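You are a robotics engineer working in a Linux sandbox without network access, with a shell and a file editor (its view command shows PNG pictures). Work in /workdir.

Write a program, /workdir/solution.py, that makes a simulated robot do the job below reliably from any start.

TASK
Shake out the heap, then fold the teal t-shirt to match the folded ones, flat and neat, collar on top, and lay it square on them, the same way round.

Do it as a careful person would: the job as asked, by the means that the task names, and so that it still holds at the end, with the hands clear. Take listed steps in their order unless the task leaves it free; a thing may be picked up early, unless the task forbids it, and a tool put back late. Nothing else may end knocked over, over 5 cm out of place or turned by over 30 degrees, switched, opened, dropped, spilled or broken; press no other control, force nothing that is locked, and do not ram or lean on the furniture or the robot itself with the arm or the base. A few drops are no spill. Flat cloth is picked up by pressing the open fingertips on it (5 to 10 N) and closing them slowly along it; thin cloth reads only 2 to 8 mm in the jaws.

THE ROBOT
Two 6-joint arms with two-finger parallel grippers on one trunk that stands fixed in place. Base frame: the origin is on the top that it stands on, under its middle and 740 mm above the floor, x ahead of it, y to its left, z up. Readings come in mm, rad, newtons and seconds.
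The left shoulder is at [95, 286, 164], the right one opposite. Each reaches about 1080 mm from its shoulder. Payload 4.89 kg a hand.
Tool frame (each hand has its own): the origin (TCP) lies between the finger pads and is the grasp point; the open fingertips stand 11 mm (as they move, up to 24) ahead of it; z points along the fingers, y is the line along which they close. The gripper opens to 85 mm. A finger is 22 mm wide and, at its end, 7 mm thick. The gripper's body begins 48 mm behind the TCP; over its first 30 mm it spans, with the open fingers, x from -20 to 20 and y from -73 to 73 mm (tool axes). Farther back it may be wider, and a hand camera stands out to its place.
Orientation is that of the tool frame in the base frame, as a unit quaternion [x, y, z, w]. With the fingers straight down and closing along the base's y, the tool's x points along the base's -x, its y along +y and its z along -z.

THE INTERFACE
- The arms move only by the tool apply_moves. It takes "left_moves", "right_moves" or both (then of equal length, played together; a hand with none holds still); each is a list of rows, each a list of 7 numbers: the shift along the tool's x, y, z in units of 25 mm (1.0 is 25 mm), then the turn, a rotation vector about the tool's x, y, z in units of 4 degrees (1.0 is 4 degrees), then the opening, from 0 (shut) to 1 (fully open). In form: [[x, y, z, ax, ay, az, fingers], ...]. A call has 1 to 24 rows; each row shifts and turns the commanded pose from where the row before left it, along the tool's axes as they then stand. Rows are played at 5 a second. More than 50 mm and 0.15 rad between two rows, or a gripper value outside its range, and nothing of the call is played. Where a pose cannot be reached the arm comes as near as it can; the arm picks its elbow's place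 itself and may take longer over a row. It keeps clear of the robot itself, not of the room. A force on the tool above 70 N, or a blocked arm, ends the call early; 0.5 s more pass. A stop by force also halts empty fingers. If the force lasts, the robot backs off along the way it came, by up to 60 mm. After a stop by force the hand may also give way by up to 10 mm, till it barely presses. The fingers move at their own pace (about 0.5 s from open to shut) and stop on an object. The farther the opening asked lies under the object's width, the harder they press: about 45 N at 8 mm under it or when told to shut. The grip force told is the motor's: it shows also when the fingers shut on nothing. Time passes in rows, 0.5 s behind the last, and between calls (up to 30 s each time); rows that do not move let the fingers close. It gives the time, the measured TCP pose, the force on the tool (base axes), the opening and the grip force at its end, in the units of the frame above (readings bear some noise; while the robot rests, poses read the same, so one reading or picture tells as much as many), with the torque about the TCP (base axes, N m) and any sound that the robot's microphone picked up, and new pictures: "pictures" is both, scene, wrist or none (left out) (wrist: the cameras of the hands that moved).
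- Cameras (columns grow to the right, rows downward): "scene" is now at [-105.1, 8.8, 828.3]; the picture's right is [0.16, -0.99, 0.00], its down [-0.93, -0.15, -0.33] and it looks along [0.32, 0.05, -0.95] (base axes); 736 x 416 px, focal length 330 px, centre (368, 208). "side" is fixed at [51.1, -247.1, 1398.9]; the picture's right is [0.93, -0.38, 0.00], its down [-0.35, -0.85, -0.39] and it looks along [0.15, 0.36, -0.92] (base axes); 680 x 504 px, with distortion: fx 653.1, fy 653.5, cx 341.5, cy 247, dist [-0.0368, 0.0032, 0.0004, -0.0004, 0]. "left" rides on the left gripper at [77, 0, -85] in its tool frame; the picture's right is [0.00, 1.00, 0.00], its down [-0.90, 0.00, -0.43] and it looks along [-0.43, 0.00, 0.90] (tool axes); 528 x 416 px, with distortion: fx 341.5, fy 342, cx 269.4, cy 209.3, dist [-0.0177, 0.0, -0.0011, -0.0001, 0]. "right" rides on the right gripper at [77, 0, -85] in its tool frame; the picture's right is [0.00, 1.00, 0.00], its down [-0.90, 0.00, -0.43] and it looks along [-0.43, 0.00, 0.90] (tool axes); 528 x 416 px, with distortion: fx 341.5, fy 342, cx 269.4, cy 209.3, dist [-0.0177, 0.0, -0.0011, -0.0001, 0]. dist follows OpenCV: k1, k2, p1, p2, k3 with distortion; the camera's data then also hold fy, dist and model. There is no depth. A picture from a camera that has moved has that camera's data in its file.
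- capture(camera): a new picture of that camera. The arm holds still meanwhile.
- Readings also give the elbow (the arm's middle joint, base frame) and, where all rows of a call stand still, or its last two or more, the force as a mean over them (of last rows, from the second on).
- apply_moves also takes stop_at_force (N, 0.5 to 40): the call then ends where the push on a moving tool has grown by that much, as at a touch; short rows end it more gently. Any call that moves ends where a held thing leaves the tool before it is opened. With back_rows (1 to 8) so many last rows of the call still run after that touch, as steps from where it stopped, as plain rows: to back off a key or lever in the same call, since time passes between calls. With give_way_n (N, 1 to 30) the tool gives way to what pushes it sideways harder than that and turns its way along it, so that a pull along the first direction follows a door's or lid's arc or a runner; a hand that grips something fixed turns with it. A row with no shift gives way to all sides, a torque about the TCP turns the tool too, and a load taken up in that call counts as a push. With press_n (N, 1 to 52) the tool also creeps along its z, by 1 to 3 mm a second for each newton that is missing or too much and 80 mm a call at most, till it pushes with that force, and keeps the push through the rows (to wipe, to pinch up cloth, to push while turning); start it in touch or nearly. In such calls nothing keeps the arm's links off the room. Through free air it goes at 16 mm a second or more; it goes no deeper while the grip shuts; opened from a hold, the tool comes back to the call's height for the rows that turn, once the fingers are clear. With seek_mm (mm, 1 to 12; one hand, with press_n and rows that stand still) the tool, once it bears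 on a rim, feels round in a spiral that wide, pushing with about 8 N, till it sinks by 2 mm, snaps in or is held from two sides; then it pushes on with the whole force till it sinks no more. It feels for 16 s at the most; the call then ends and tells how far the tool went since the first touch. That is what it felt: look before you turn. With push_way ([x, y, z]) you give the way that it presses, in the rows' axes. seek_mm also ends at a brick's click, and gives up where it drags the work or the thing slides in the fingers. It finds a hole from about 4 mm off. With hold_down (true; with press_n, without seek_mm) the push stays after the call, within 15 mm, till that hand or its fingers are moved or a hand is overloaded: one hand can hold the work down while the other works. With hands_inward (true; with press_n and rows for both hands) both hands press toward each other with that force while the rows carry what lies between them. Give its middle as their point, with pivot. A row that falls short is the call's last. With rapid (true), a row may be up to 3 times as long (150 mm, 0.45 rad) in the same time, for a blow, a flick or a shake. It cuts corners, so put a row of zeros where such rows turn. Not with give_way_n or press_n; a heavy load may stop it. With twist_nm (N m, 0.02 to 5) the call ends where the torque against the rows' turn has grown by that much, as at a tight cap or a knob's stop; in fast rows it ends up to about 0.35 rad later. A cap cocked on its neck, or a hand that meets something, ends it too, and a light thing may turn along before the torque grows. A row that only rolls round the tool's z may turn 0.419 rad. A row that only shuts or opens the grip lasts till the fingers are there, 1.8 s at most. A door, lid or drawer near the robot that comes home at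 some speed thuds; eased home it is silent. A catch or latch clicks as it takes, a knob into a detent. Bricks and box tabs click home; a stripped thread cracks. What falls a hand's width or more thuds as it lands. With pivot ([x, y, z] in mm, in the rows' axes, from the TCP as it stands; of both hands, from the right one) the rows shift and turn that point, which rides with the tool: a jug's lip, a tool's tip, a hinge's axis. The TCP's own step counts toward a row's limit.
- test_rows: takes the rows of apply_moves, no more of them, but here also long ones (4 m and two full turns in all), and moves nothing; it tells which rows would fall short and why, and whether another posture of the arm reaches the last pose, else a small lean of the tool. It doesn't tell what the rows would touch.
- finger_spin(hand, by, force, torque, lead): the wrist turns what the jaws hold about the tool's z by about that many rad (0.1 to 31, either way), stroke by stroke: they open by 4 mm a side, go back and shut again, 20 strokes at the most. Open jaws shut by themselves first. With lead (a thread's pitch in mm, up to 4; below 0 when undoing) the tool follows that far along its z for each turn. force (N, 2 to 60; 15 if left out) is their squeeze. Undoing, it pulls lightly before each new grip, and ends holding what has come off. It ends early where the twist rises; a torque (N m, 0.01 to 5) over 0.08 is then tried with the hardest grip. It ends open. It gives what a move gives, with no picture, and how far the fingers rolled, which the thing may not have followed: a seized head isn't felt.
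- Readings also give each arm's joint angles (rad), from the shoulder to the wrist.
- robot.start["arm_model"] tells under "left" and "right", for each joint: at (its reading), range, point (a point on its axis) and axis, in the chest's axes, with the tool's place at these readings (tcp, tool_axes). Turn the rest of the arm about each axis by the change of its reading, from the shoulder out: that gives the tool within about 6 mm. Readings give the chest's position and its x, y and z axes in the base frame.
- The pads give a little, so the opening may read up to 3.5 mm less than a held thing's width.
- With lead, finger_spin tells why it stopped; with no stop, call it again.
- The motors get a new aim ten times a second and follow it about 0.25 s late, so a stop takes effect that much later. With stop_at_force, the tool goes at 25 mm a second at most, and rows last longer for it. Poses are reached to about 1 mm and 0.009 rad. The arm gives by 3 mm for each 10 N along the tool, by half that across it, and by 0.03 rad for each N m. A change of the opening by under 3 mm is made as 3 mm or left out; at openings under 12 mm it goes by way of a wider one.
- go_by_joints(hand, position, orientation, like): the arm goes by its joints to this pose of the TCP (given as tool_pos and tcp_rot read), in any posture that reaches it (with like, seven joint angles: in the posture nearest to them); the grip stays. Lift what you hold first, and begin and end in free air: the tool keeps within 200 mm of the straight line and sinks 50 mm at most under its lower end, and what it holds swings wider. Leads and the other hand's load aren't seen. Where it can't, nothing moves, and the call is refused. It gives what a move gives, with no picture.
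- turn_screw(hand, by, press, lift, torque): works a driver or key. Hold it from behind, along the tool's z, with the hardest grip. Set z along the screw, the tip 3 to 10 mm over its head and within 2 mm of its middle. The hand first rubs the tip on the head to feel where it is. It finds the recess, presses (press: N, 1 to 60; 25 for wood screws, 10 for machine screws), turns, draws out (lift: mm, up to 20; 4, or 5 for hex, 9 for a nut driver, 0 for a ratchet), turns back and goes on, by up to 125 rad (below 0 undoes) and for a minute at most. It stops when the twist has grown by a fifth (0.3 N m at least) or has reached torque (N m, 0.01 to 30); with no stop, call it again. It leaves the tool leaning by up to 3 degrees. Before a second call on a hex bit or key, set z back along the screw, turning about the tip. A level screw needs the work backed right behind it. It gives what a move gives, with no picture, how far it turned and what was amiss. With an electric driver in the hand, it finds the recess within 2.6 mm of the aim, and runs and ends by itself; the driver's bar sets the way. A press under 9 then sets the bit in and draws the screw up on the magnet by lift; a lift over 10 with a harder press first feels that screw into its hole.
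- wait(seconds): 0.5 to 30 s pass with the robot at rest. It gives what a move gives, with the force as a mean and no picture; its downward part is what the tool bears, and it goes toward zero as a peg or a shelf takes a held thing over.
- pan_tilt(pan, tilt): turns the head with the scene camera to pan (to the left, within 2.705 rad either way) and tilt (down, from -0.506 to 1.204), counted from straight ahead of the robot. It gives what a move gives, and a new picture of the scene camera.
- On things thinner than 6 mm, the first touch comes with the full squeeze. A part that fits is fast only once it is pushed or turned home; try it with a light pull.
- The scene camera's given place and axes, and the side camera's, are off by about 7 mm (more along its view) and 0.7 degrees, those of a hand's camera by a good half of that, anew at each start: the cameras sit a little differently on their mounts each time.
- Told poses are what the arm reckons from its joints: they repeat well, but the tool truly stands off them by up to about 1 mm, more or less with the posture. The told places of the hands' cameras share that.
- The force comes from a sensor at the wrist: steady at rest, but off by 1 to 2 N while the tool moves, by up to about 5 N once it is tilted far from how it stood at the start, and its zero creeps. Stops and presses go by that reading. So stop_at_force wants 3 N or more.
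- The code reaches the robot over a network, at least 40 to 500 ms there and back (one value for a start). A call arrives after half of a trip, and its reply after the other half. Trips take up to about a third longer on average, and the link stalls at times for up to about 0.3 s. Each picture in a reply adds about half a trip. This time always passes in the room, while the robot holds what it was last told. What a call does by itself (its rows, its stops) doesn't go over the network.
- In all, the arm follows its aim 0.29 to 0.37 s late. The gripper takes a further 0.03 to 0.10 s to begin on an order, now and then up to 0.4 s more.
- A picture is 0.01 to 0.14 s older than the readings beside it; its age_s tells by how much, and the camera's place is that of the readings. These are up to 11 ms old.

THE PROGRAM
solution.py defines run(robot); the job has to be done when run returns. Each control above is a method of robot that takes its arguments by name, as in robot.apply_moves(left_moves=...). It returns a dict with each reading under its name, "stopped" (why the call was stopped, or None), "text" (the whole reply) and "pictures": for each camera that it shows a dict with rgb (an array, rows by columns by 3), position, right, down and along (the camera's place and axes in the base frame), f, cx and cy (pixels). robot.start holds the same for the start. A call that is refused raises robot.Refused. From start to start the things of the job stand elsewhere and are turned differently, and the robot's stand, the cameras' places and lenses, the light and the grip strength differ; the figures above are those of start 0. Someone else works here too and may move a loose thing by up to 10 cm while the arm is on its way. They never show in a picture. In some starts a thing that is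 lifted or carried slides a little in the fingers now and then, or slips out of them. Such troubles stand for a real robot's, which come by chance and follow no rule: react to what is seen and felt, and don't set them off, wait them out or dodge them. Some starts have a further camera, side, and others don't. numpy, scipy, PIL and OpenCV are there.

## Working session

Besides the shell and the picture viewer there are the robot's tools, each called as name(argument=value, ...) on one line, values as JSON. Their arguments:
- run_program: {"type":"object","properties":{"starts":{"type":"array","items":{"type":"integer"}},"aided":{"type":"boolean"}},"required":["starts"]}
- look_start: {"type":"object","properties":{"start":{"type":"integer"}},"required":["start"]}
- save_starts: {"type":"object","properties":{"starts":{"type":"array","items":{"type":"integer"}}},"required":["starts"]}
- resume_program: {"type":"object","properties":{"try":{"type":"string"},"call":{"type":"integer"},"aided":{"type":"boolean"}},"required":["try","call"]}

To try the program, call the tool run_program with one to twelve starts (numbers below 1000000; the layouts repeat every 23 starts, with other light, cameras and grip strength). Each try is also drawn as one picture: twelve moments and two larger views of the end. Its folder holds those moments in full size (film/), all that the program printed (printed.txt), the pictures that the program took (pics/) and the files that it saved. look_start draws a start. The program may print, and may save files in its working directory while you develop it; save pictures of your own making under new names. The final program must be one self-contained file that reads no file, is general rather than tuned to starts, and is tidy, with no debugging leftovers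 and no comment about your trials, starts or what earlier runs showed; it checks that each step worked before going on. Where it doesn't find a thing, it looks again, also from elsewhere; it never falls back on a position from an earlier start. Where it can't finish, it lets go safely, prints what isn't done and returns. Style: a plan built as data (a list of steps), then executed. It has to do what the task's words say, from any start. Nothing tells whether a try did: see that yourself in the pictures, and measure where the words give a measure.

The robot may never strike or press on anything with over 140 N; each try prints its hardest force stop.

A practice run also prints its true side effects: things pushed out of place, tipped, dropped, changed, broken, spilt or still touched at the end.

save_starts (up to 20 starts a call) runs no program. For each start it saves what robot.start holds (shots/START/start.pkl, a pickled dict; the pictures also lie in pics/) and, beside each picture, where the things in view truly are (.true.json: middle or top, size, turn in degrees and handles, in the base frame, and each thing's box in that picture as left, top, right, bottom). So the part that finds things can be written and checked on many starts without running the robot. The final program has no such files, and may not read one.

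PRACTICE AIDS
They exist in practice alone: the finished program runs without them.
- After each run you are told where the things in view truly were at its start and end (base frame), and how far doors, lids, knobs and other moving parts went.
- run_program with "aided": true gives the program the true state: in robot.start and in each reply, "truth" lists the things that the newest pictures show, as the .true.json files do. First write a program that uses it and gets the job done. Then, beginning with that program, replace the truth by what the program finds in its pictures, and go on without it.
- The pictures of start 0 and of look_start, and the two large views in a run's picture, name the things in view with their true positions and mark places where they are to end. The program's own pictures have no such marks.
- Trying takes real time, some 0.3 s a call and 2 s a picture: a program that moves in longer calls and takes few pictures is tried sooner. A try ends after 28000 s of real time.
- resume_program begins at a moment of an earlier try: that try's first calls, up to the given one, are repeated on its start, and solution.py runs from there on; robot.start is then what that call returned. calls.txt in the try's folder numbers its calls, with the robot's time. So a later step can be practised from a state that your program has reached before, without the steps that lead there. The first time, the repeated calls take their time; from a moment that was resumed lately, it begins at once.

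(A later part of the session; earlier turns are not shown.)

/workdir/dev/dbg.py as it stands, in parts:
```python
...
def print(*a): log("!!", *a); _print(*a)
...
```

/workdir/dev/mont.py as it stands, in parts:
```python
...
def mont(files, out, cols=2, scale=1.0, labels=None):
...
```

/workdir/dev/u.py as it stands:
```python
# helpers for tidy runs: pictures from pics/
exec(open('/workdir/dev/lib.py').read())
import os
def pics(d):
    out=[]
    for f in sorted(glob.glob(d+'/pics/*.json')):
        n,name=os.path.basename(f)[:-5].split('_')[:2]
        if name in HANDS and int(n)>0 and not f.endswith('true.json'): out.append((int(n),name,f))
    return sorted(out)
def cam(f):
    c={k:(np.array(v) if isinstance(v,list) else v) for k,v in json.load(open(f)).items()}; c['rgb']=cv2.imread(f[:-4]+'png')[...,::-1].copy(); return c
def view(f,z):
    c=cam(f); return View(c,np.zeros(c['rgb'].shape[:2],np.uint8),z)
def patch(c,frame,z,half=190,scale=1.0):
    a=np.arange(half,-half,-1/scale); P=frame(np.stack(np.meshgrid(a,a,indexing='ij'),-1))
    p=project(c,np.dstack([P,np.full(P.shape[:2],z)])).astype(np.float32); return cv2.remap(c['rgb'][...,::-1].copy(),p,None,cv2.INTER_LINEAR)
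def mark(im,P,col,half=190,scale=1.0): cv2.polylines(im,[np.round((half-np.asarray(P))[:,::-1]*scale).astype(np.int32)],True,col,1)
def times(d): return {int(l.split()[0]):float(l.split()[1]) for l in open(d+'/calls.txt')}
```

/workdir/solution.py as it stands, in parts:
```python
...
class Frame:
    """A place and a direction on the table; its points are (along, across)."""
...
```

View /workdir/runs/029_start229/film.png

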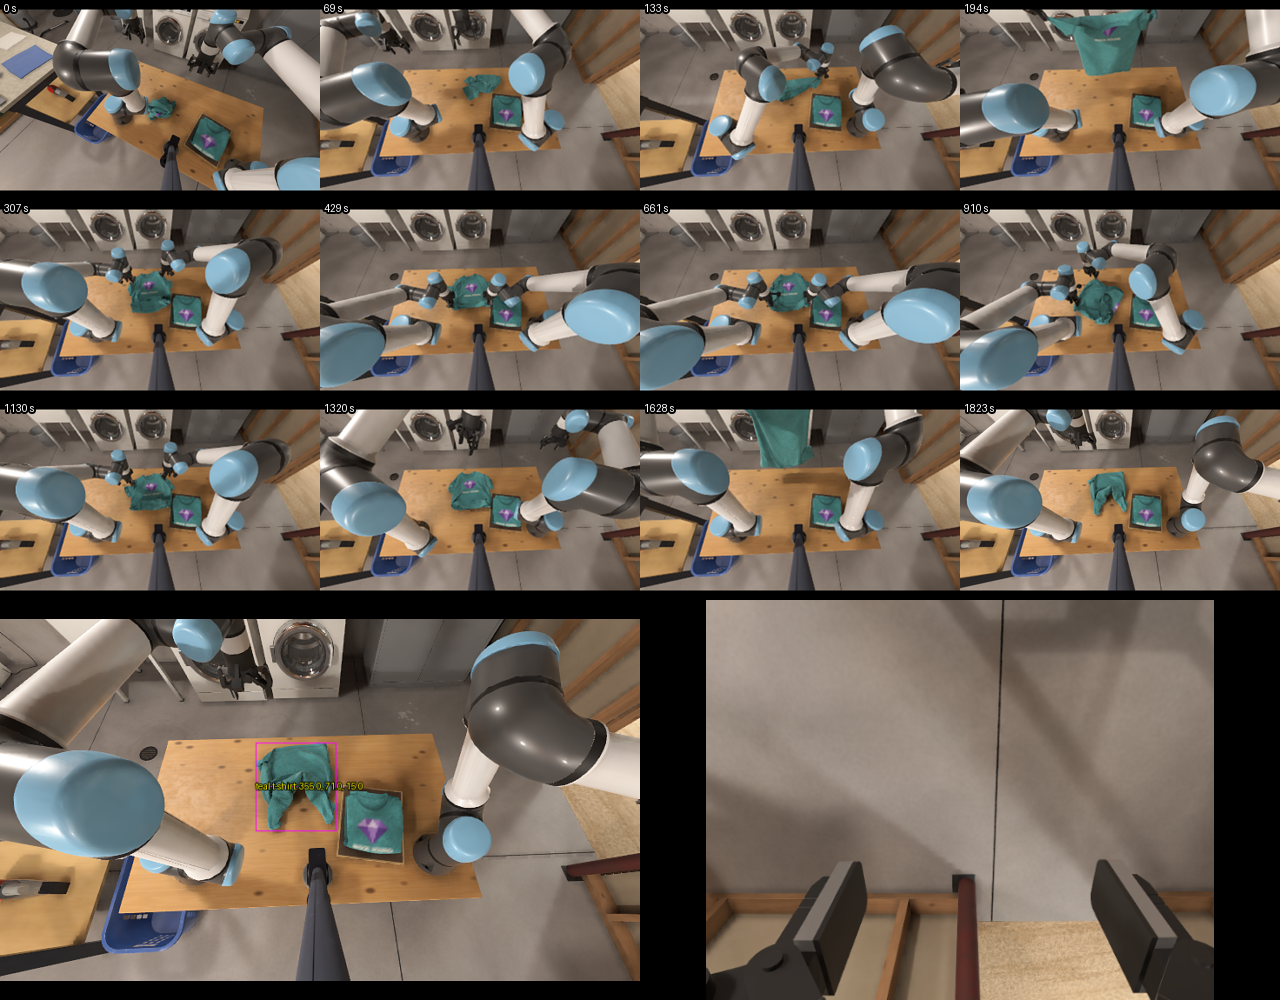

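```bash
cd /workdir; grep -n -i "stop" runs/029_start222/calls.txt | head; cat runs/029_start222/printed.txt; ls runs/029_start222; head -5 runs/029_start222/calls.txt; for s in 219 220 221 222 223 224 225 226 227 228 229 235; do stat -c '%y %n' runs/029_start$s/film.png; done; cat /tmp/q88.py
```

```text
check that it lies flat: the shirt does not lie flat and face down
check that it lies flat: the shirt does not lie flat and face down
check it on the pile: the shirt does not lie neatly on the pile
spread it out: the cloth is not in the fingers
calls.txt
film
film.png
pics
printed.txt
solution.py
1 2.5 s apply_moves
2 3.8 s pan_tilt
3 6.7 s apply_moves
4 6.8 s capture
5 39.2 s apply_moves
1970-01-01 00:00:00.000000000 +0000 runs/029_start219/film.png
1970-01-01 00:00:00.000000000 +0000 runs/029_start220/film.png
1970-01-01 00:00:00.000000000 +0000 runs/029_start221/film.png
1970-01-01 00:00:00.000000000 +0000 runs/029_start222/film.png
1970-01-01 00:00:00.000000000 +0000 runs/029_start223/film.png
1970-01-01 00:00:00.000000000 +0000 runs/029_start224/film.png
1970-01-01 00:00:00.000000000 +0000 runs/029_start225/film.png
1970-01-01 00:00:00.000000000 +0000 runs/029_start226/film.png
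1970-01-01 00:00:00.000000000 +0000 runs/029_start227/film.png
1970-01-01 00:00:00.000000000 +0000 runs/029_start228/film.png
1970-01-01 00:00:00.000000000 +0000 runs/029_start229/film.png
1970-01-01 00:00:00.000000000 +0000 runs/029_start235/film.png
exec(open('/workdir/dev/u.py').read())
F=sorted(sum((pickle.load(open(f,'rb')) for f in sys.argv[2:]),[])); rows=[[],[],[],[],[]];labs=[]
for s,cap,fp,fs,pile,_,before in F:
    if s not in sys.argv[1] or cap[0]==299: continue
    pile=Frame(pile[:2],pile[2]); hide=filled(pile(CORNERS*(PILE_HALF+22)))
    def cloth(f,z):
        v=view(f,z); return v,blobs(solid(v)&~hide)[0]
    seq=before[::-1]; v,m=cloth(seq[0],8.); r=cv2.minAreaRect(GRID[m].astype(np.float32)); a=np.radians(r[2])+(np.pi/2 if r[1][0]<r[1][1] else 0)
    if np.cos(a-pile.angle)<0: a+=np.pi
    C,_,_=fit_box(outline(m),Frame(r[0],a))
    areas=[area(cloth(f,4.)[1]) for f in seq]; flat=next(f for f,A in zip(seq,areas) if A>0.97*max(areas))
    for row,(f,z) in zip(rows,((flat,4.),(seq[0],8.))):
        im=patch(cam(f),C,z,270,0.5); mark(im,CORNERS*[234,105],(0,255,255),270,0.5); row.append(im[:,20:-20])
    C2=Frame(C([117,0]),C.angle); im=patch(cam(fp),C2,18.,170,0.8); mark(im,CORNERS*[117,105],(0,255,255),170,0.8); rows[2].append(im[:270,21:-21])
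    im=patch(cam(fs),Frame(pile.origin,pile.angle+np.pi),62.,170,0.8); mark(im,CORNERS*PILE_HALF,(0,255,255),170,0.8); rows[3].append(im[:270,21:-21]); labs.append(f'{s} t{cap[1]:.0f}')
mont(sum(rows,[]),'/workdir/dev/a.png',len(labs),1,labs+['']*3*len(labs))
```

View /workdir/dev/a.png

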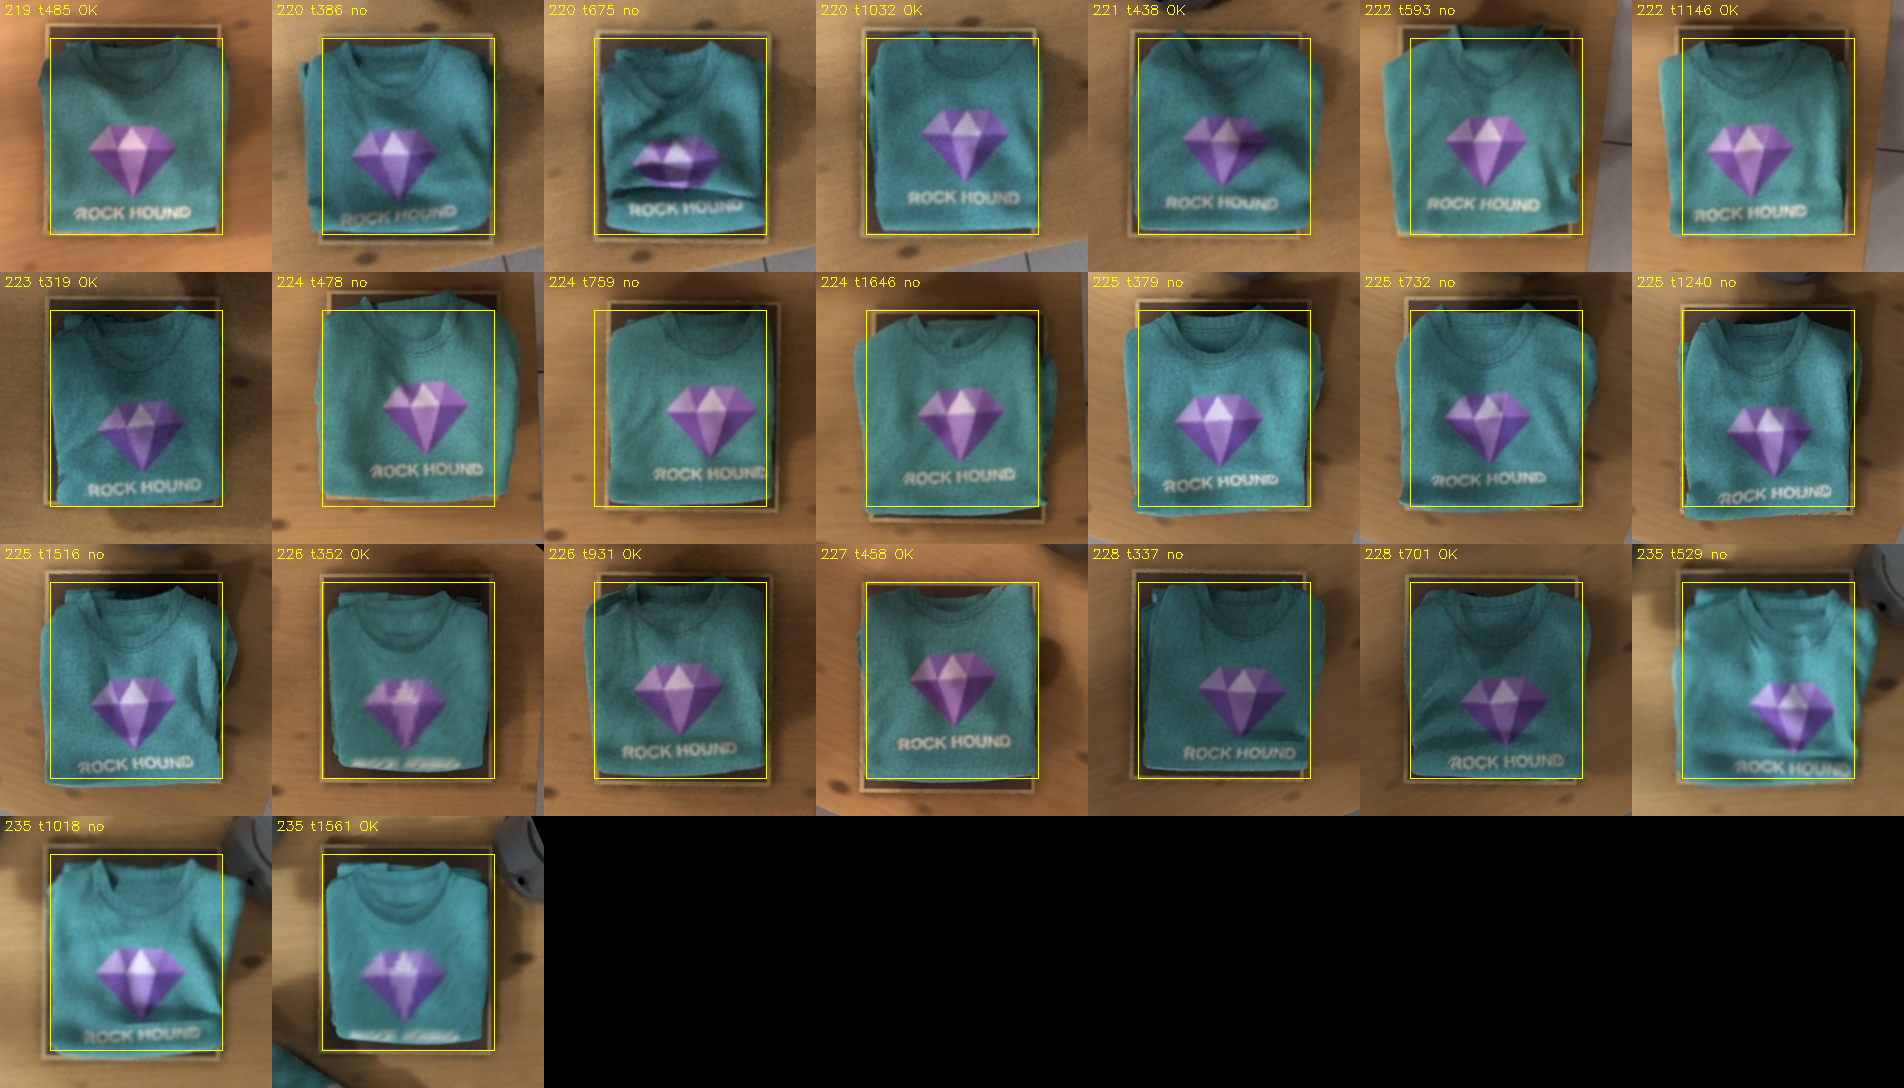

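```bash
cd /workdir; cat dev/u.py; grep -n "def face_up" -A16 solution.py; grep -n "def sides" -A10 solution.py; grep -n "^def reversal" -A8 solution.py;  grep -n "^def hands_for" -A8 solution.py; grep -n "^def shoulder_ways" -A22 solution.py; grep -n "^def bed_ways" -A25 solution.py; grep -n "^def plan_lift" -A30 solution.py; grep -n "ARCS" solution.py | head -5; grep -n "MOST_LAYS" solution.py
```

```text
# helpers for tidy runs: pictures from pics/
exec(open('/workdir/dev/lib.py').read())
import os
def pics(d):
    out=[]
    for f in sorted(glob.glob(d+'/pics/*.json')):
        n,name=os.path.basename(f)[:-5].split('_')[:2]
        if name in HANDS and int(n)>0 and not f.endswith('true.json'): out.append((int(n),name,f))
    return sorted(out)
def cam(f):
    c={k:(np.array(v) if isinstance(v,list) else v) for k,v in json.load(open(f)).items()}; c['rgb']=cv2.imread(f[:-4]+'png')[...,::-1].copy(); return c
def view(f,z):
    c=cam(f); return View(c,np.zeros(c['rgb'].shape[:2],np.uint8),z)
def patch(c,frame,z,half=190,scale=1.0):
    a=np.arange(half,-half,-1/scale); P=frame(np.stack(np.meshgrid(a,a,indexing='ij'),-1))
    p=project(c,np.dstack([P,np.full(P.shape[:2],z)])).astype(np.float32); return cv2.remap(c['rgb'][...,::-1].copy(),p,None,cv2.INTER_LINEAR)
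def mark(im,P,col,half=190,scale=1.0): cv2.polylines(im,[np.round((half-np.asarray(P))[:,::-1]*scale).astype(np.int32)],True,col,1)
def times(d): return {int(l.split()[0]):float(l.split()[1]) for l in open(d+'/calls.txt')}
1369:    def face_up(self, rim_width=8.0):
1370-        """Whether some of the print shows, leaving a rim out."""
1371-        return area((self.depth > rim_width) & self.view.seen & ~self.view.teal & ~self.view.wood) > 300
1372-
1373-    def sides(self, middle, arc, face_up=False):
1374-        """The indices that far along the outline from an index: the one on the wearer's left first, where that is the neck."""
1375-        return [(middle + side * int(arc / CELL)) % len(self.line) for side in ((-1, 1) if face_up else (1, -1))]
1376-
1377-    def peaks(self, score, apart):
1378-        """Indices on the outline with the highest scores, each well apart from those before it."""
1379-        while np.isfinite(score.max()):
1380-            index = int(np.argmax(score))
1381-            yield index
1382-            score = np.where(norm(self.line - self.line[index]) < apart, -np.inf, score)
1383-
1384-    def tips(self, reach, count):
1385-        """Indices of the sharp corners that reach farthest."""
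1373:    def sides(self, middle, arc, face_up=False):
1374-        """The indices that far along the outline from an index: the one on the wearer's left first, where that is the neck."""
1375-        return [(middle + side * int(arc / CELL)) % len(self.line) for side in ((-1, 1) if face_up else (1, -1))]
1376-
1377-    def peaks(self, score, apart):
1378-        """Indices on the outline with the highest scores, each well apart from those before it."""
1379-        while np.isfinite(score.max()):
1380-            index = int(np.argmax(score))
1381-            yield index
1382-            score = np.where(norm(self.line - self.line[index]) < apart, -np.inf, score)
1383-
967:def reversal(frame):
968-    """Half a turn for a frame that points back at the robot, else none."""
969-    return np.pi * (np.cos(frame.angle) < -0.3)
970-
971-
972-def hands_for(frame):
973-    """The hands that work on the left and on the right of a frame."""
974-    return HANDS[::-1] if reversal(frame) else HANDS
975-
972:def hands_for(frame):
973-    """The hands that work on the left and on the right of a frame."""
974-    return HANDS[::-1] if reversal(frame) else HANDS
975-
976-
977-def corner_turns(sense):
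978-    """A corner may be pinched across either of its edges, or between them."""
979-    return tuple(sense * np.pi / 4 * np.arange(3))
980-
1085:def shoulder_ways(bed, half, start, yaws):
1086-    """From a hold on the shoulders to hanging the shirt over its bed and laying it there."""
1087-    return chained(hanging_ways(start, Frame(bed([-40, 0]), bed.angle), yaws, half, 215), bed_ways(bed, yaws, half))
1088-
1089-
1090-def plan_lift(site, take, frame, onward):
1091-    """Poses for a take and for the ways onward(frame, half, hold, yaws) from it, or None.
1092-
1093-    Where the arms would have to cross and the take has an inward way, one hand first carries its grip round the
1094-    other one: its poses come first."""
1095-    grips, yaws, turns, inward = take
1096-    start, hands = hold_of(grips, 130, yaws), hands_for(frame)
1097-    half, square = start.half, squared(yaws, start.frame)
1098-    pinches = [[pinch_at(grip, yaw)] for grip, yaw in zip(grips, yaws)]
1099-    if abs(wrap(start.frame.angle - reversal(frame))) < 2.1:
1100-        _, poses = site.plan(chained(pinches, onward(frame, half, start, square + wrap(frame.angle - start.frame.angle))), turns, hands)
1101-        if poses:
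1102-            return None, poses
1103-    found = []
1104-    for first, second in ((0, 1), (1, 0)) if inward is not None else ():
1105-        points, halfway, left_turns = np.array(grips), np.array(yaws), list(turns)
1106-        points[first] = grips[second] + 170 * inward
1107-        angle = hold_of(points, 0, yaws).frame.angle
1077:def bed_ways(bed, yaws, half):
1078-    """Lays the shirt that hangs by its shoulders on its bed, hem first."""
1079-    end = 236 - 0.43 * half
1080-    high = abreast(bed, yaws, [(end - back, height, half, 0.2, 0) for back, height in ((330, 495), (SHIRT_HANG, SHIRT_HANG + 20), (240, 300))])
1081-    low = abreast(bed, yaws, [(end - 120, 200, half, 0.15, -0.1), (end - 38, 92, half, 0.1, -0.35), (end, 14, half, 0.05, -0.5)])
1082-    return [leaving(way, bed.axes[0]) for way in chained(laden(high, 175 - half, SHIRT_HANG, 0), low)]
1083-
1084-
1085-def shoulder_ways(bed, half, start, yaws):
1086-    """From a hold on the shoulders to hanging the shirt over its bed and laying it there."""
1087-    return chained(hanging_ways(start, Frame(bed([-40, 0]), bed.angle), yaws, half, 215), bed_ways(bed, yaws, half))
1088-
1089-
1090-def plan_lift(site, take, frame, onward):
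1091-    """Poses for a take and for the ways onward(frame, half, hold, yaws) from it, or None.
1092-
1093-    Where the arms would have to cross and the take has an inward way, one hand first carries its grip round the
1094-    other one: its poses come first."""
1095-    grips, yaws, turns, inward = take
1096-    start, hands = hold_of(grips, 130, yaws), hands_for(frame)
1097-    half, square = start.half, squared(yaws, start.frame)
1098-    pinches = [[pinch_at(grip, yaw)] for grip, yaw in zip(grips, yaws)]
1099-    if abs(wrap(start.frame.angle - reversal(frame))) < 2.1:
1100-        _, poses = site.plan(chained(pinches, onward(frame, half, start, square + wrap(frame.angle - start.frame.angle))), turns, hands)
1101-        if poses:
1102-            return None, poses
1090:def plan_lift(site, take, frame, onward):
1091-    """Poses for a take and for the ways onward(frame, half, hold, yaws) from it, or None.
1092-
1093-    Where the arms would have to cross and the take has an inward way, one hand first carries its grip round the
1094-    other one: its poses come first."""
1095-    grips, yaws, turns, inward = take
1096-    start, hands = hold_of(grips, 130, yaws), hands_for(frame)
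1097-    half, square = start.half, squared(yaws, start.frame)
1098-    pinches = [[pinch_at(grip, yaw)] for grip, yaw in zip(grips, yaws)]
1099-    if abs(wrap(start.frame.angle - reversal(frame))) < 2.1:
1100-        _, poses = site.plan(chained(pinches, onward(frame, half, start, square + wrap(frame.angle - start.frame.angle))), turns, hands)
1101-        if poses:
1102-            return None, poses
1103-    found = []
1104-    for first, second in ((0, 1), (1, 0)) if inward is not None else ():
1105-        points, halfway, left_turns = np.array(grips), np.array(yaws), list(turns)
1106-        points[first] = grips[second] + 170 * inward
1107-        angle = hold_of(points, 0, yaws).frame.angle
1108-        turn = wrap(angle - start.frame.angle) + wrap(frame.angle - angle)
1109-        halfway[first] += turn / 2
1110-        ways = onward(frame, half, hold_of(points, 130, halfway), square + turn)
1111-        carried = [Station(at(grips[first], 100), yaws[first]), Station(at(points[first], 130), halfway[first])]
1112-        _, lead = site.plan([pinches[first] + carried + ways[first][1:]], [turns[first]], (HANDS[first],))
1113-        if lead and abs(wrap(angle)) < 2.1:
1114-            left_turns[first] = (yaw_of(lead[HANDS[first]][0][1]) - yaws[first],)
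1115-            cost, poses = site.plan(chained([ways[k][:1] if k == first else pinches[k] for k in range(2)], ways), left_turns, HANDS)
1116-            if poses:
1117-                found.append((cost, first, {hand: stops[:2] + poses[hand][:1] for hand, stops in lead.items()}, poses))
1118-    return min(found)[2:] if found else None
1119-
1120-
1338:WIDE_ARCS, LAY_ARCS = (235, 210, 185, 150), (180, 165, 195, 150)
1339:NARROW_ARCS, BACKWARD_ARCS = (160, 145, 130), (197, 184, 170, 155)
1684:        for arc, order in itertools.product(WIDE_ARCS, (1, -1)):
1769:        arcs = BACKWARD_ARCS if reversal(self.bed) else NARROW_ARCS if self.collar_flopped else LAY_ARCS
1334:MOST_GUESSES, MOST_LAYS, ROPE_AREA = 5, 2, 5e4
1770:        takes = self.shoulder_takes(sight, self.neck_in(sight), arcs if self.lays < MOST_LAYS else ())
```

```bash
cd /workdir; cat > /tmp/q90.py <<'E'
exec(open('/workdir/dev/u.py').read())
d='/workdir/runs/'+sys.argv[1]; a,b=int(sys.argv[2]),int(sys.argv[3]); cx,cy=float(sys.argv[4]),float(sys.argv[5])
P=pics(d); caps=[(int(l.split()[0]),float(l.split()[1])) for l in open(d+'/calls.txt') if 'capture' in l]
ims=[];labs=[]
for (n,name,f),cap in list(zip(P,caps))[a:b]:
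    ims.append(patch(cam(f),Frame((cx,cy),0.),4.,380,0.33)); labs.append(f'c{cap[0]} t{cap[1]:.0f} {name[0]}')
mont(ims,'/workdir/dev/a.png',8,1,labs); print(len(P))
E
python3 /tmp/q90.py 029_start229 0 40 330 60; sed -n 1330,1600p solution.py
```

```text
58
SHOULDERS = both_sides(HALF_EDGE[:5], 12)
ENDS = np.vstack([HEM, SHOULDERS])[abs(np.vstack([HEM, SHOULDERS])[:, 1]) < 85]
OPEN_SIDE, FOLDED_SIDE = resampled(HALF_EDGE[8:11], 10), Frame((0, FOLD_LINE), FOLD_TAPER)(np.outer(range(-220, 160, 10), [1, 0]))
STICKS_OUT, SLEEVES_OUT = FOLD_LINE + 38, 188.0
MOST_GUESSES, MOST_LAYS, ROPE_AREA = 5, 2, 5e4

# How far from the neck, along the edge, the shoulders are taken: to spread the shirt, to lay it on its bed,
# to do that again where the collar has flopped over, and to lay it on a bed that points back at the robot.
WIDE_ARCS, LAY_ARCS = (235, 210, 185, 150), (180, 165, 195, 150)
NARROW_ARCS, BACKWARD_ARCS = (160, 145, 130), (197, 184, 170, 155)
# Half spans of the hanging shirt: held by its hem, and the least when held by a side or across.
HEM_HALVES, SIDE_HALF, ACROSS_HALF = (133.0, 193.0), 176.0, 205.0
# The distances between two corners that suit the top edge from the neck to a sleeve's end.
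SLEEVE_TOP = (226.0, 265.0)

# How the shirt last hung: by what, whether it was laid face up (None if not known), at which half span,
# over which frame it was laid and where the left and the right hand let go.
Hung = collections.namedtuple("Hung", "by face_up half frame ends", defaults=(None, None, None, None))


class Spoilt(Trouble):
    """The shirt lies so that trying the same step again is of no use."""


class Sight:
    """The shirt as it was seen from above."""

    def __init__(self, view, cloth):
        self.view, self.cloth = view, cloth
        self.line, self.depth, self.clear = outline(cloth), depth_in(cloth), depth_in(view.seen)
        self.bends = bends(self.line)

    def grip_at(self, index, reach=26.0):
        """A place for a pinch inside a point of the outline: the middle of the cloth within reach of it."""
        return GRID[self.cloth & (norm(GRID - self.line[index]) < reach)].mean(0)

    def yaw_at(self, index):
        return bearing(self.line[(index + 8) % len(self.line)] - self.line[index - 8])

    def face_up(self, rim_width=8.0):
        """Whether some of the print shows, leaving a rim out."""
        return area((self.depth > rim_width) & self.view.seen & ~self.view.teal & ~self.view.wood) > 300

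    def sides(self, middle, arc, face_up=False):
        """The indices that far along the outline from an index: the one on the wearer's left first, where that is the neck."""
        return [(middle + side * int(arc / CELL)) % len(self.line) for side in ((-1, 1) if face_up else (1, -1))]

    def peaks(self, score, apart):
        """Indices on the outline with the highest scores, each well apart from those before it."""
        while np.isfinite(score.max()):
            index = int(np.argmax(score))
            yield index
            score = np.where(norm(self.line - self.line[index]) < apart, -np.inf, score)

    def tips(self, reach, count):
        """Indices of the sharp corners that reach farthest."""
        return list(itertools.islice(self.peaks(reach + 35 * np.minimum(self.bends, 1.6), 35), count))


class Worker(Eyes):
    """Finds the shirt on the table and handles it."""

    def __init__(self, robot):
        super().__init__(robot)
        self.site = self.trail = self.lane = self.bed = self.sight = self.region = None
        self.lowest = 0.0

    def cloth_in(self, view, near):
        """The shirt's mask in a view: the teal near a place that is not the pile's."""
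        cloths = [blob for blob in blobs(solid(view.hide(self.site.pile_box)) & (self.site.table > -120)) if area(blob) > 2500]
        if not cloths:
            raise Trouble("the shirt is not seen")
        return max(cloths, key=lambda blob: area(blob & (norm(GRID - near) < 300)) + 0.01 * area(blob))

    def expect(self, frame, shape, lowest=0.0):
        """Notes where the shirt is being laid, and on which side of the frame its part that hung lowest will lie."""
        points = frame(resampled(np.vstack([shape, shape[:1]]), 70))
        self.region, self.lowest = points[sample(self.site.table, points) > -40], frame.angle + lowest

    def see(self, height=4.0):
        """The shirt, seen anew unless it has not been touched since."""
        if self.sight is None:
            if self.region is None:
                self.travel(ASIDE, opening=dict.fromkeys(HANDS, 1.0))
                rough = self.cloth_in(self.head_view((300, 0, 0), 15.0), self.lane.origin)
                self.region = outline(grown(hull(rough), 60), 70)
            points, self.region = self.region, None
            view = self.look(points, height)
            cloth = self.cloth_in(view, points.mean(0))
            unseen = grown(cloth, 8) & ~view.seen & (self.site.free > 12) & (self.site.board > 30)
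            if area(unseen) > 500:
                view.add(self.look(GRID[unseen].mean(0) + rim(np.array([120, 120]), 60), height).hide(self.site.pile_box))
                cloth = self.cloth_in(view, points.mean(0))
            self.sight, self.region = Sight(view, cloth), outline(grown(hull(cloth), 30), 70)
        return self.sight

    def locate_pile(self, table, places, top=PILE_TOP):
        for place in places:
            pile = measure_pile(self.look(place + rim(PILE_HALF + 45, 60), top - 5))
            if pile is not None:
                self.site = Site(table, pile)
                self.keep_off = self.site.pile_rods
                return
        raise Trouble("the pile is not seen")

    def holds(self, hand):
        return self.opening[hand] == 0 and self.width(hand) > 1.0

    def check_hold(self, hands):
        if not all(self.holds(hand) for hand in hands):
            raise Trouble("the cloth is not in the fingers")

    def approach(self, poses, others=ASIDE, floor=120.0):
        """Brings the opened fingers down to the first of each hand's poses."""
        if not poses:
            raise Trouble("the arms have no room to take the cloth there")
        self.sight = None
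        hover = {hand: (stops[0][0] + HOVER * UP, stops[0][1]) for hand, stops in poses.items()}
        self.travel({**others, **hover}, floor, opening=dict.fromkeys(poses, PINCH_OPENING / 85))
        by_board = any(sample(self.site.board, place) < 55 for place, _ in hover.values())
        self.go(legs(poses, None, 1), **({"stop_at_force": 15} if by_board else {}))

    def squeeze(self, hands, anchor=None):
        """Presses the fingertips on the cloth and shuts them; the finger nearer to an anchor point stays where it is."""
        rows, widths = {}, np.linspace(PINCH_OPENING, 20.0, 4) if anchor is None else np.linspace(PINCH_OPENING, 12.5, 5)
        for hand in hands:
            side = 0 if anchor is None else np.sign(self.axes(hand)[:2, 1] @ (anchor - self.tip(hand)[:2]))
            closing = [[0, side * (widths[0] - widths[1]) / 50, 0, 0, 0, 0, width / 85] for width in widths]
            rows[hand] = [[0] * 6 + [widths[0] / 85], *closing, [0] * 7]
        self.send(rows, press_n=PINCH_FORCE)
        self.check_hold(hands)

    def pinch(self, poses, anchor=None, **options):
        """Pinches the cloth at the first of each hand's poses, and returns the rest of them."""
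        self.approach(poses, **options)
        self.squeeze(poses, anchor)
        return legs(poses, 1)

    def take(self, lead, poses):
        """Pinches the cloth with both hands, one of them first where it has a lead; returns the rest of the poses."""
        if lead:
            self.go(self.pinch(lead), speed=200)
            self.pinch({hand: stops for hand, stops in poses.items() if hand not in lead}, others={}, floor=200.0)
        else:
            self.pinch(poses)
        return legs(poses, 1)

    def put(self, poses, speed):
        """Carries the cloth through the poses, lets go at the last but one and draws off toward the last."""
        self.go(legs(poses, None, -1), speed=speed)
        self.grip(dict.fromkeys(poses, 0.4))
        with contextlib.suppress(Trouble):
            self.go(legs(poses, -1))

    def shake(self, hands, way, slack=np.zeros(3)):
        """Swings the hands to and fro along a level direction, after each has given the cloth some slack."""
        stroke = at(90 * way, 30)
        if self.track_room(self.lines({hand: [(self.place(hand) + stroke, self.axes(hand))] for hand in hands})) < 0:
            stroke = -80 * UP
        shifts = [0 * stroke] + [stroke, 0 * stroke, -stroke, 0 * stroke] * 2 + [0 * stroke] * 2
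        self.send({hand: [[*self.axes(hand).T @ shift / 25, 0, 0, 0, 0] for shift in [-SIDE[hand] * slack] + shifts]
                   for hand in hands}, rapid=True)
        self.check_hold(hands)

    def hang(self, poses):
        """Lifts the shirt through the poses, draws it taut on the way to the last of them and shakes it.

        Returns half the span at which it was taut."""
        self.go(legs(poses, None, -1), speed=350)
        self.check_hold(HANDS)
        self.go(legs(poses, -1), stop_at_force=3, speed=60)
        self.check_hold(HANDS)
        span = self.tip("left") - self.tip("right")
        self.shake(HANDS, -perp(unit(span[:2])), 10 * unit(span))
        return norm(span) / 2

    def lay(self, poses, above=1):
        """Lets the hanging shirt come to rest after so many poses, and lays it down along the others."""
        self.go(legs(poses, None, above), rest=3)
        self.check_hold(HANDS)
        self.put(legs(poses, above), 240)

    def lay_line(self, poses):
        """Hangs the shirt from one hand, shakes it and lays it along the trail."""
        self.go(legs(poses, None, 2), speed=400)
        self.check_hold(poses)
        self.expect(self.trail, CORNERS * [TRAIL_HALF + 50, 110], np.pi)
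        self.shake(poses, self.trail.axes[0])
        self.put(legs(poses, 2), 300)

    def push(self, poses):
        """Sets the open fingertips down beside the board and shoves it along."""
        (hand, (above, down, *_)), = poses.items()
        self.travel({**ASIDE, hand: above}, 160.0, opening=dict.fromkeys(HANDS, 1.0))
        self.go({hand: [(down[0] + 70 * UP, down[1])]})
        self.go({hand: [down]}, stop_at_force=8)
        landed = self.place(hand)[2] < down[0][2] + 2.5
        if landed:
            self.go(legs(poses, 2, 3), stop_at_force=30)
        self.go({hand: [(place + at((self.place(hand) - poses[hand][2][0])[:2], 0), axes) for place, axes in poses[hand][3:]]})
        if not landed:
            raise Trouble("the fingers do not get down beside the board")

    def let_go(self):
        """Lowers what the hands hold onto the table, opens them and lifts them off it."""
        holding = tuple(hand for hand in HANDS if self.holds(hand) and self.tip(hand)[2] > 150)
        shut = [hand for hand in HANDS if self.opening[hand] < 0.9]
        with contextlib.suppress(Trouble):
            if holding:
                self.region, self.lowest = None, self.lane.angle
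                middle = np.mean([self.tip(hand)[:2] for hand in holding], 0)
                for end in (-60, 30):
                    poses = self.onward(holding, [[Station(at(0.7 * (self.tip(hand)[:2] - middle) + self.lane([along, 0]), z), self.yaw(hand))
                                                   for along, z in ((FAR_END - 80, self.tip(hand)[2]), (end, 70))] for hand in holding], TURNS_ROUND)
                    if poses:
                        self.go(poses)
                        break
        with contextlib.suppress(Trouble):
            if shut:
                self.sight = None
                self.grip(dict.fromkeys(shut, 0.5))
                self.shift({hand: max(5.0, 150 - self.tip(hand)[2]) * UP for hand in shut})
        self.unwind()

    def withdraw(self):
        """Parks the arms so that no part of them stands close over the pile."""
        def clearance(hand, pose):
            return min(75.0, gap(part(links_at(hand, inverse(hand, *pose)), slice(1, None)), self.site.pile_rods)[0]) if self.site else 0

        self.travel({hand: max(poses, key=lambda pose: clearance(hand, pose)) for hand, poses in END_POSES.items()},
                    opening=dict.fromkeys(HANDS, 1.0))


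class Job(Worker):
    """The steps of the job. Each checks what it began with or left, and raises Trouble where that is amiss."""

    def __init__(self, robot):
        super().__init__(robot)
        self.home = self.aside = self.shirt = self.lift = None
        self.pushed = self.on_pile = self.collar_flopped = False
        self.guesses = self.lays = self.retry = 0
        self.hung, self.most_creased = Hung("nothing"), 0.05

    def choose_places(self, site):
        lane, bed = choose_lane(site), choose_bed(site)
        trail = lane and bed and choose_trail(self.site, lane)
        if trail:
            self.lane, self.bed, self.trail = lane, bed, trail
        return trail is not None

    def survey(self):
        self.keep_off = self.sight = None
        self.travel(ASIDE, opening=dict.fromkeys(HANDS, 1.0))
        view = self.head_view((300, 0, 0), 0.0)
        rough = find_pile(view.level(PILE_TOP - 5))
        self.locate_pile(find_table(view), ([] if rough is None else [rough.origin]) + [np.array([330.0, y]) for y in (400, -400, 0)])
        self.home = self.home or self.site.pile
        self.aside = next((site.pile.origin for site in roomy_sites(self.site)[:4] if self.choose_places(site)), None)
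        if self.aside is None:
            raise Trouble("no place on the table is fit for folding")
        self.region = outline(grown(hull(self.cloth_in(view, self.lane.origin)), 60), 70)

    def move_board(self, goal, cloth=None):
        """Pushes the board with its pile, square to how it first stood, until it is seen near the goal."""
        for count in range(5):
            with contextlib.suppress(Trouble) if count or self.retry else contextlib.nullcontext():
                self.locate_pile(self.site.table, [self.site.pile.origin, goal], PILE_TOP + 20 * self.on_pile)
            site = Site(self.site.table, Frame(self.site.pile.origin, self.home.angle))
            pushes = plan_pushes(site, goal) or plan_pushes(site, goal, 30.0, (0.0, 16.0, -16.0, 30.0, -30.0))
            if not pushes:
                return
```

View /workdir/dev/a.png

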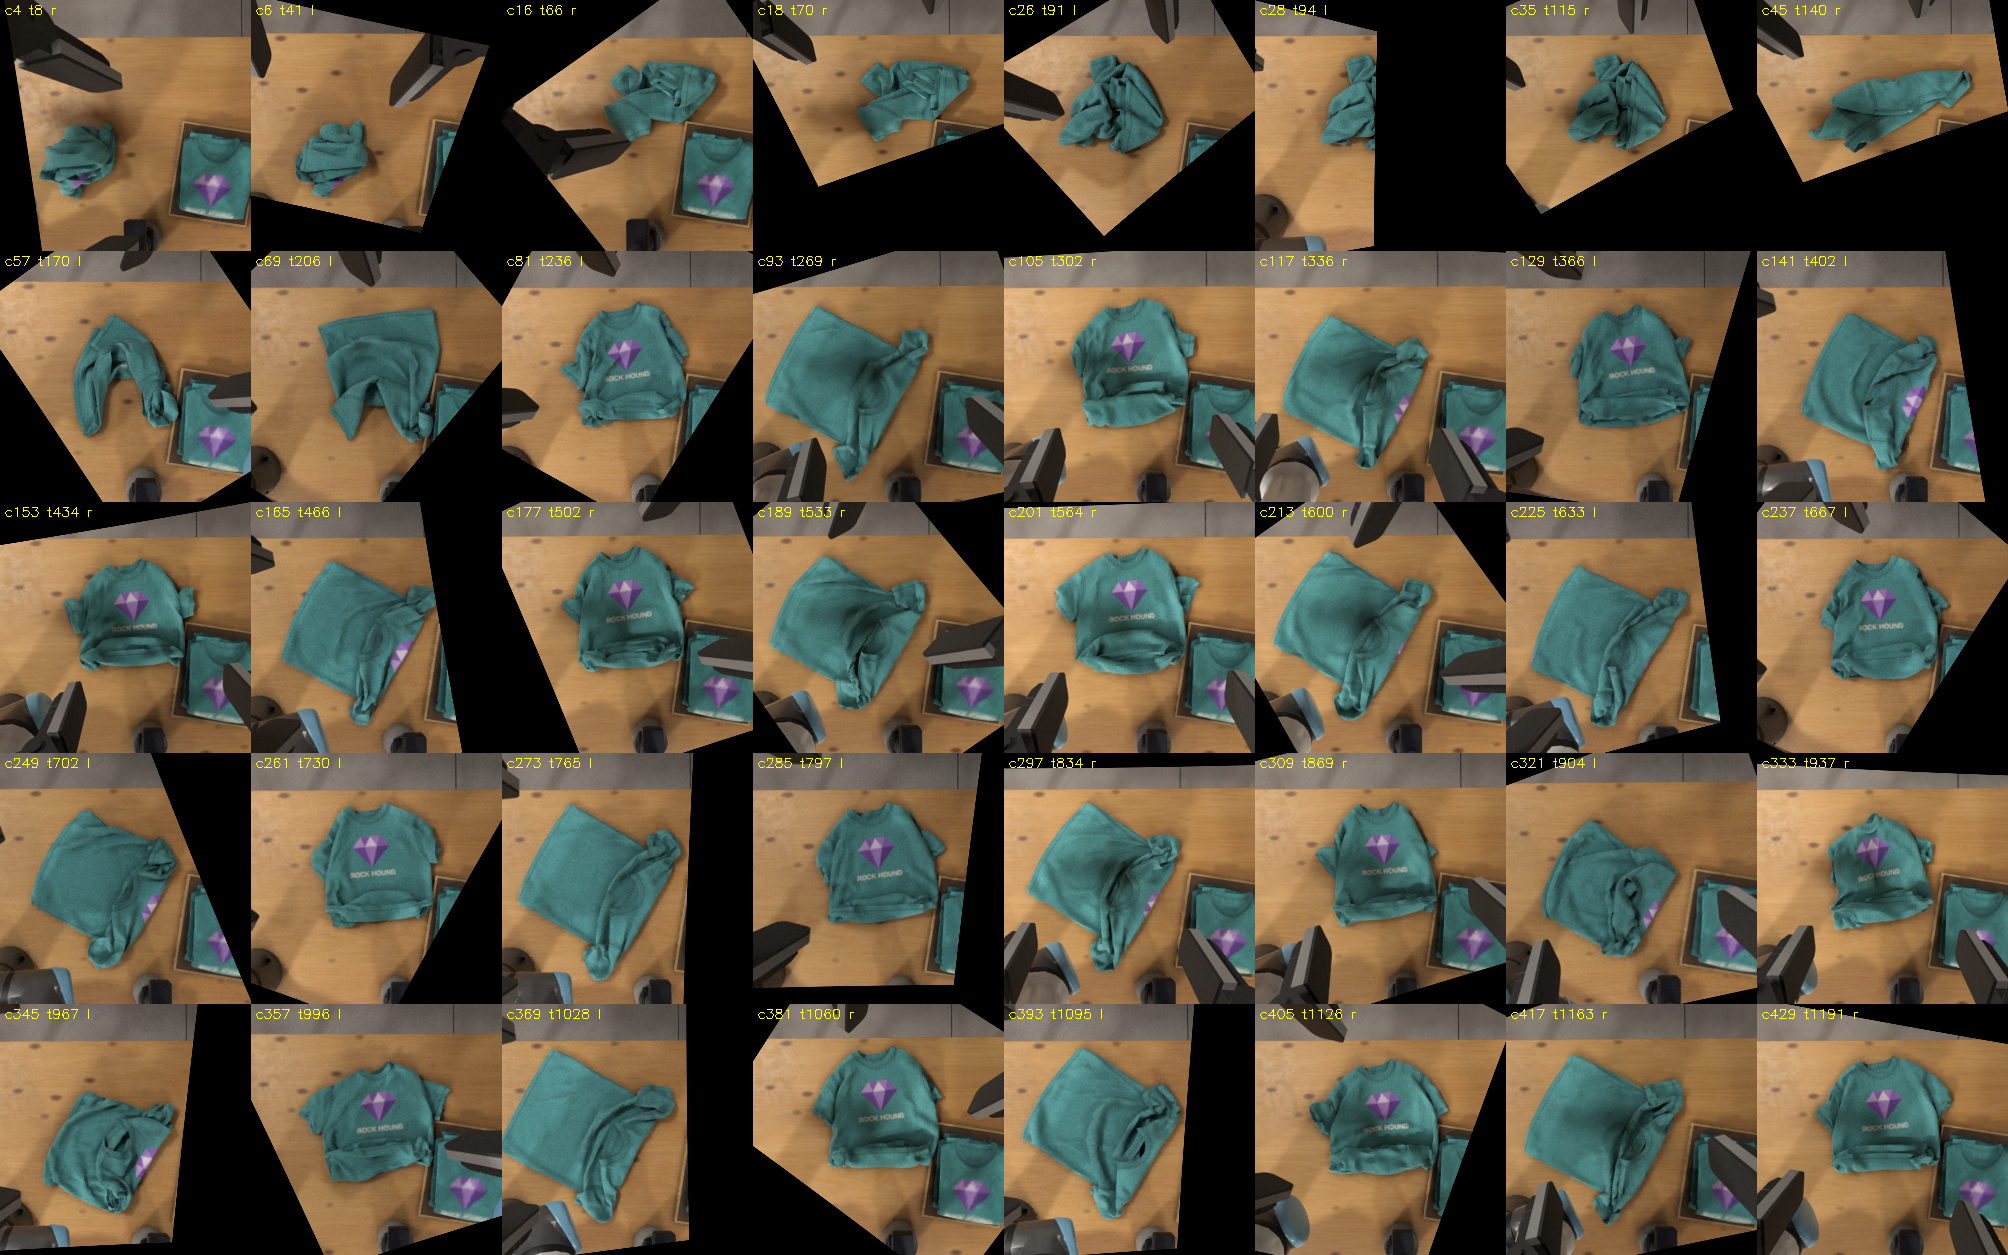

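```bash
cd /workdir; python3 - <<'E'
import glob,re
for d in sorted(glob.glob('runs/0[12]*_start*')):
    s=int(d.split('start')[1])
    if s%23 in (6,22): print(d, s%23, open(d+'/calls.txt').read().split('\n')[-2] if glob.glob(d+'/calls.txt') else '')
E
grep -rn "BACKWARD_ARCS\|197" dev/old*/ -r --include=*.py | head -12; python3 /tmp/q90.py 028_start213 4 44 330 60; cp dev/a.png dev/b.png; python3 /tmp/q90.py 029_start229 40 58 330 60
```

```text
runs/014_start22 22 4 8.0 s capture
runs/014_start6 6 4 8.8 s capture
runs/015_start6 6 86 229.4 s apply_moves
runs/016_start75 6 128 326.7 s apply_moves
runs/017_start98 6 195 524.3 s apply_moves
runs/023_start144 6 201 621.1 s apply_moves
runs/023_start160 22 250 658.9 s apply_moves
runs/026_start167 6 315 904.0 s apply_moves
runs/026_start183 22 326 930.8 s apply_moves
runs/027_start190 6 125 340.9 s apply_moves
runs/027_start206 22 401 1025.9 s apply_moves
runs/028_start213 6 612 1804.7 s apply_moves
runs/029_start229 22 647 1823.1 s apply_moves
dev/old8/j_job.py:16:NARROW_ARCS, BACKWARD_ARCS = (160, 145, 130), (197, 184, 170, 155)
dev/old8/j_job.py:448:        arcs = BACKWARD_ARCS if reversal(self.bed) else NARROW_ARCS if self.collar_flopped else LAY_ARCS
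59
58
```

View /workdir/dev/b.png

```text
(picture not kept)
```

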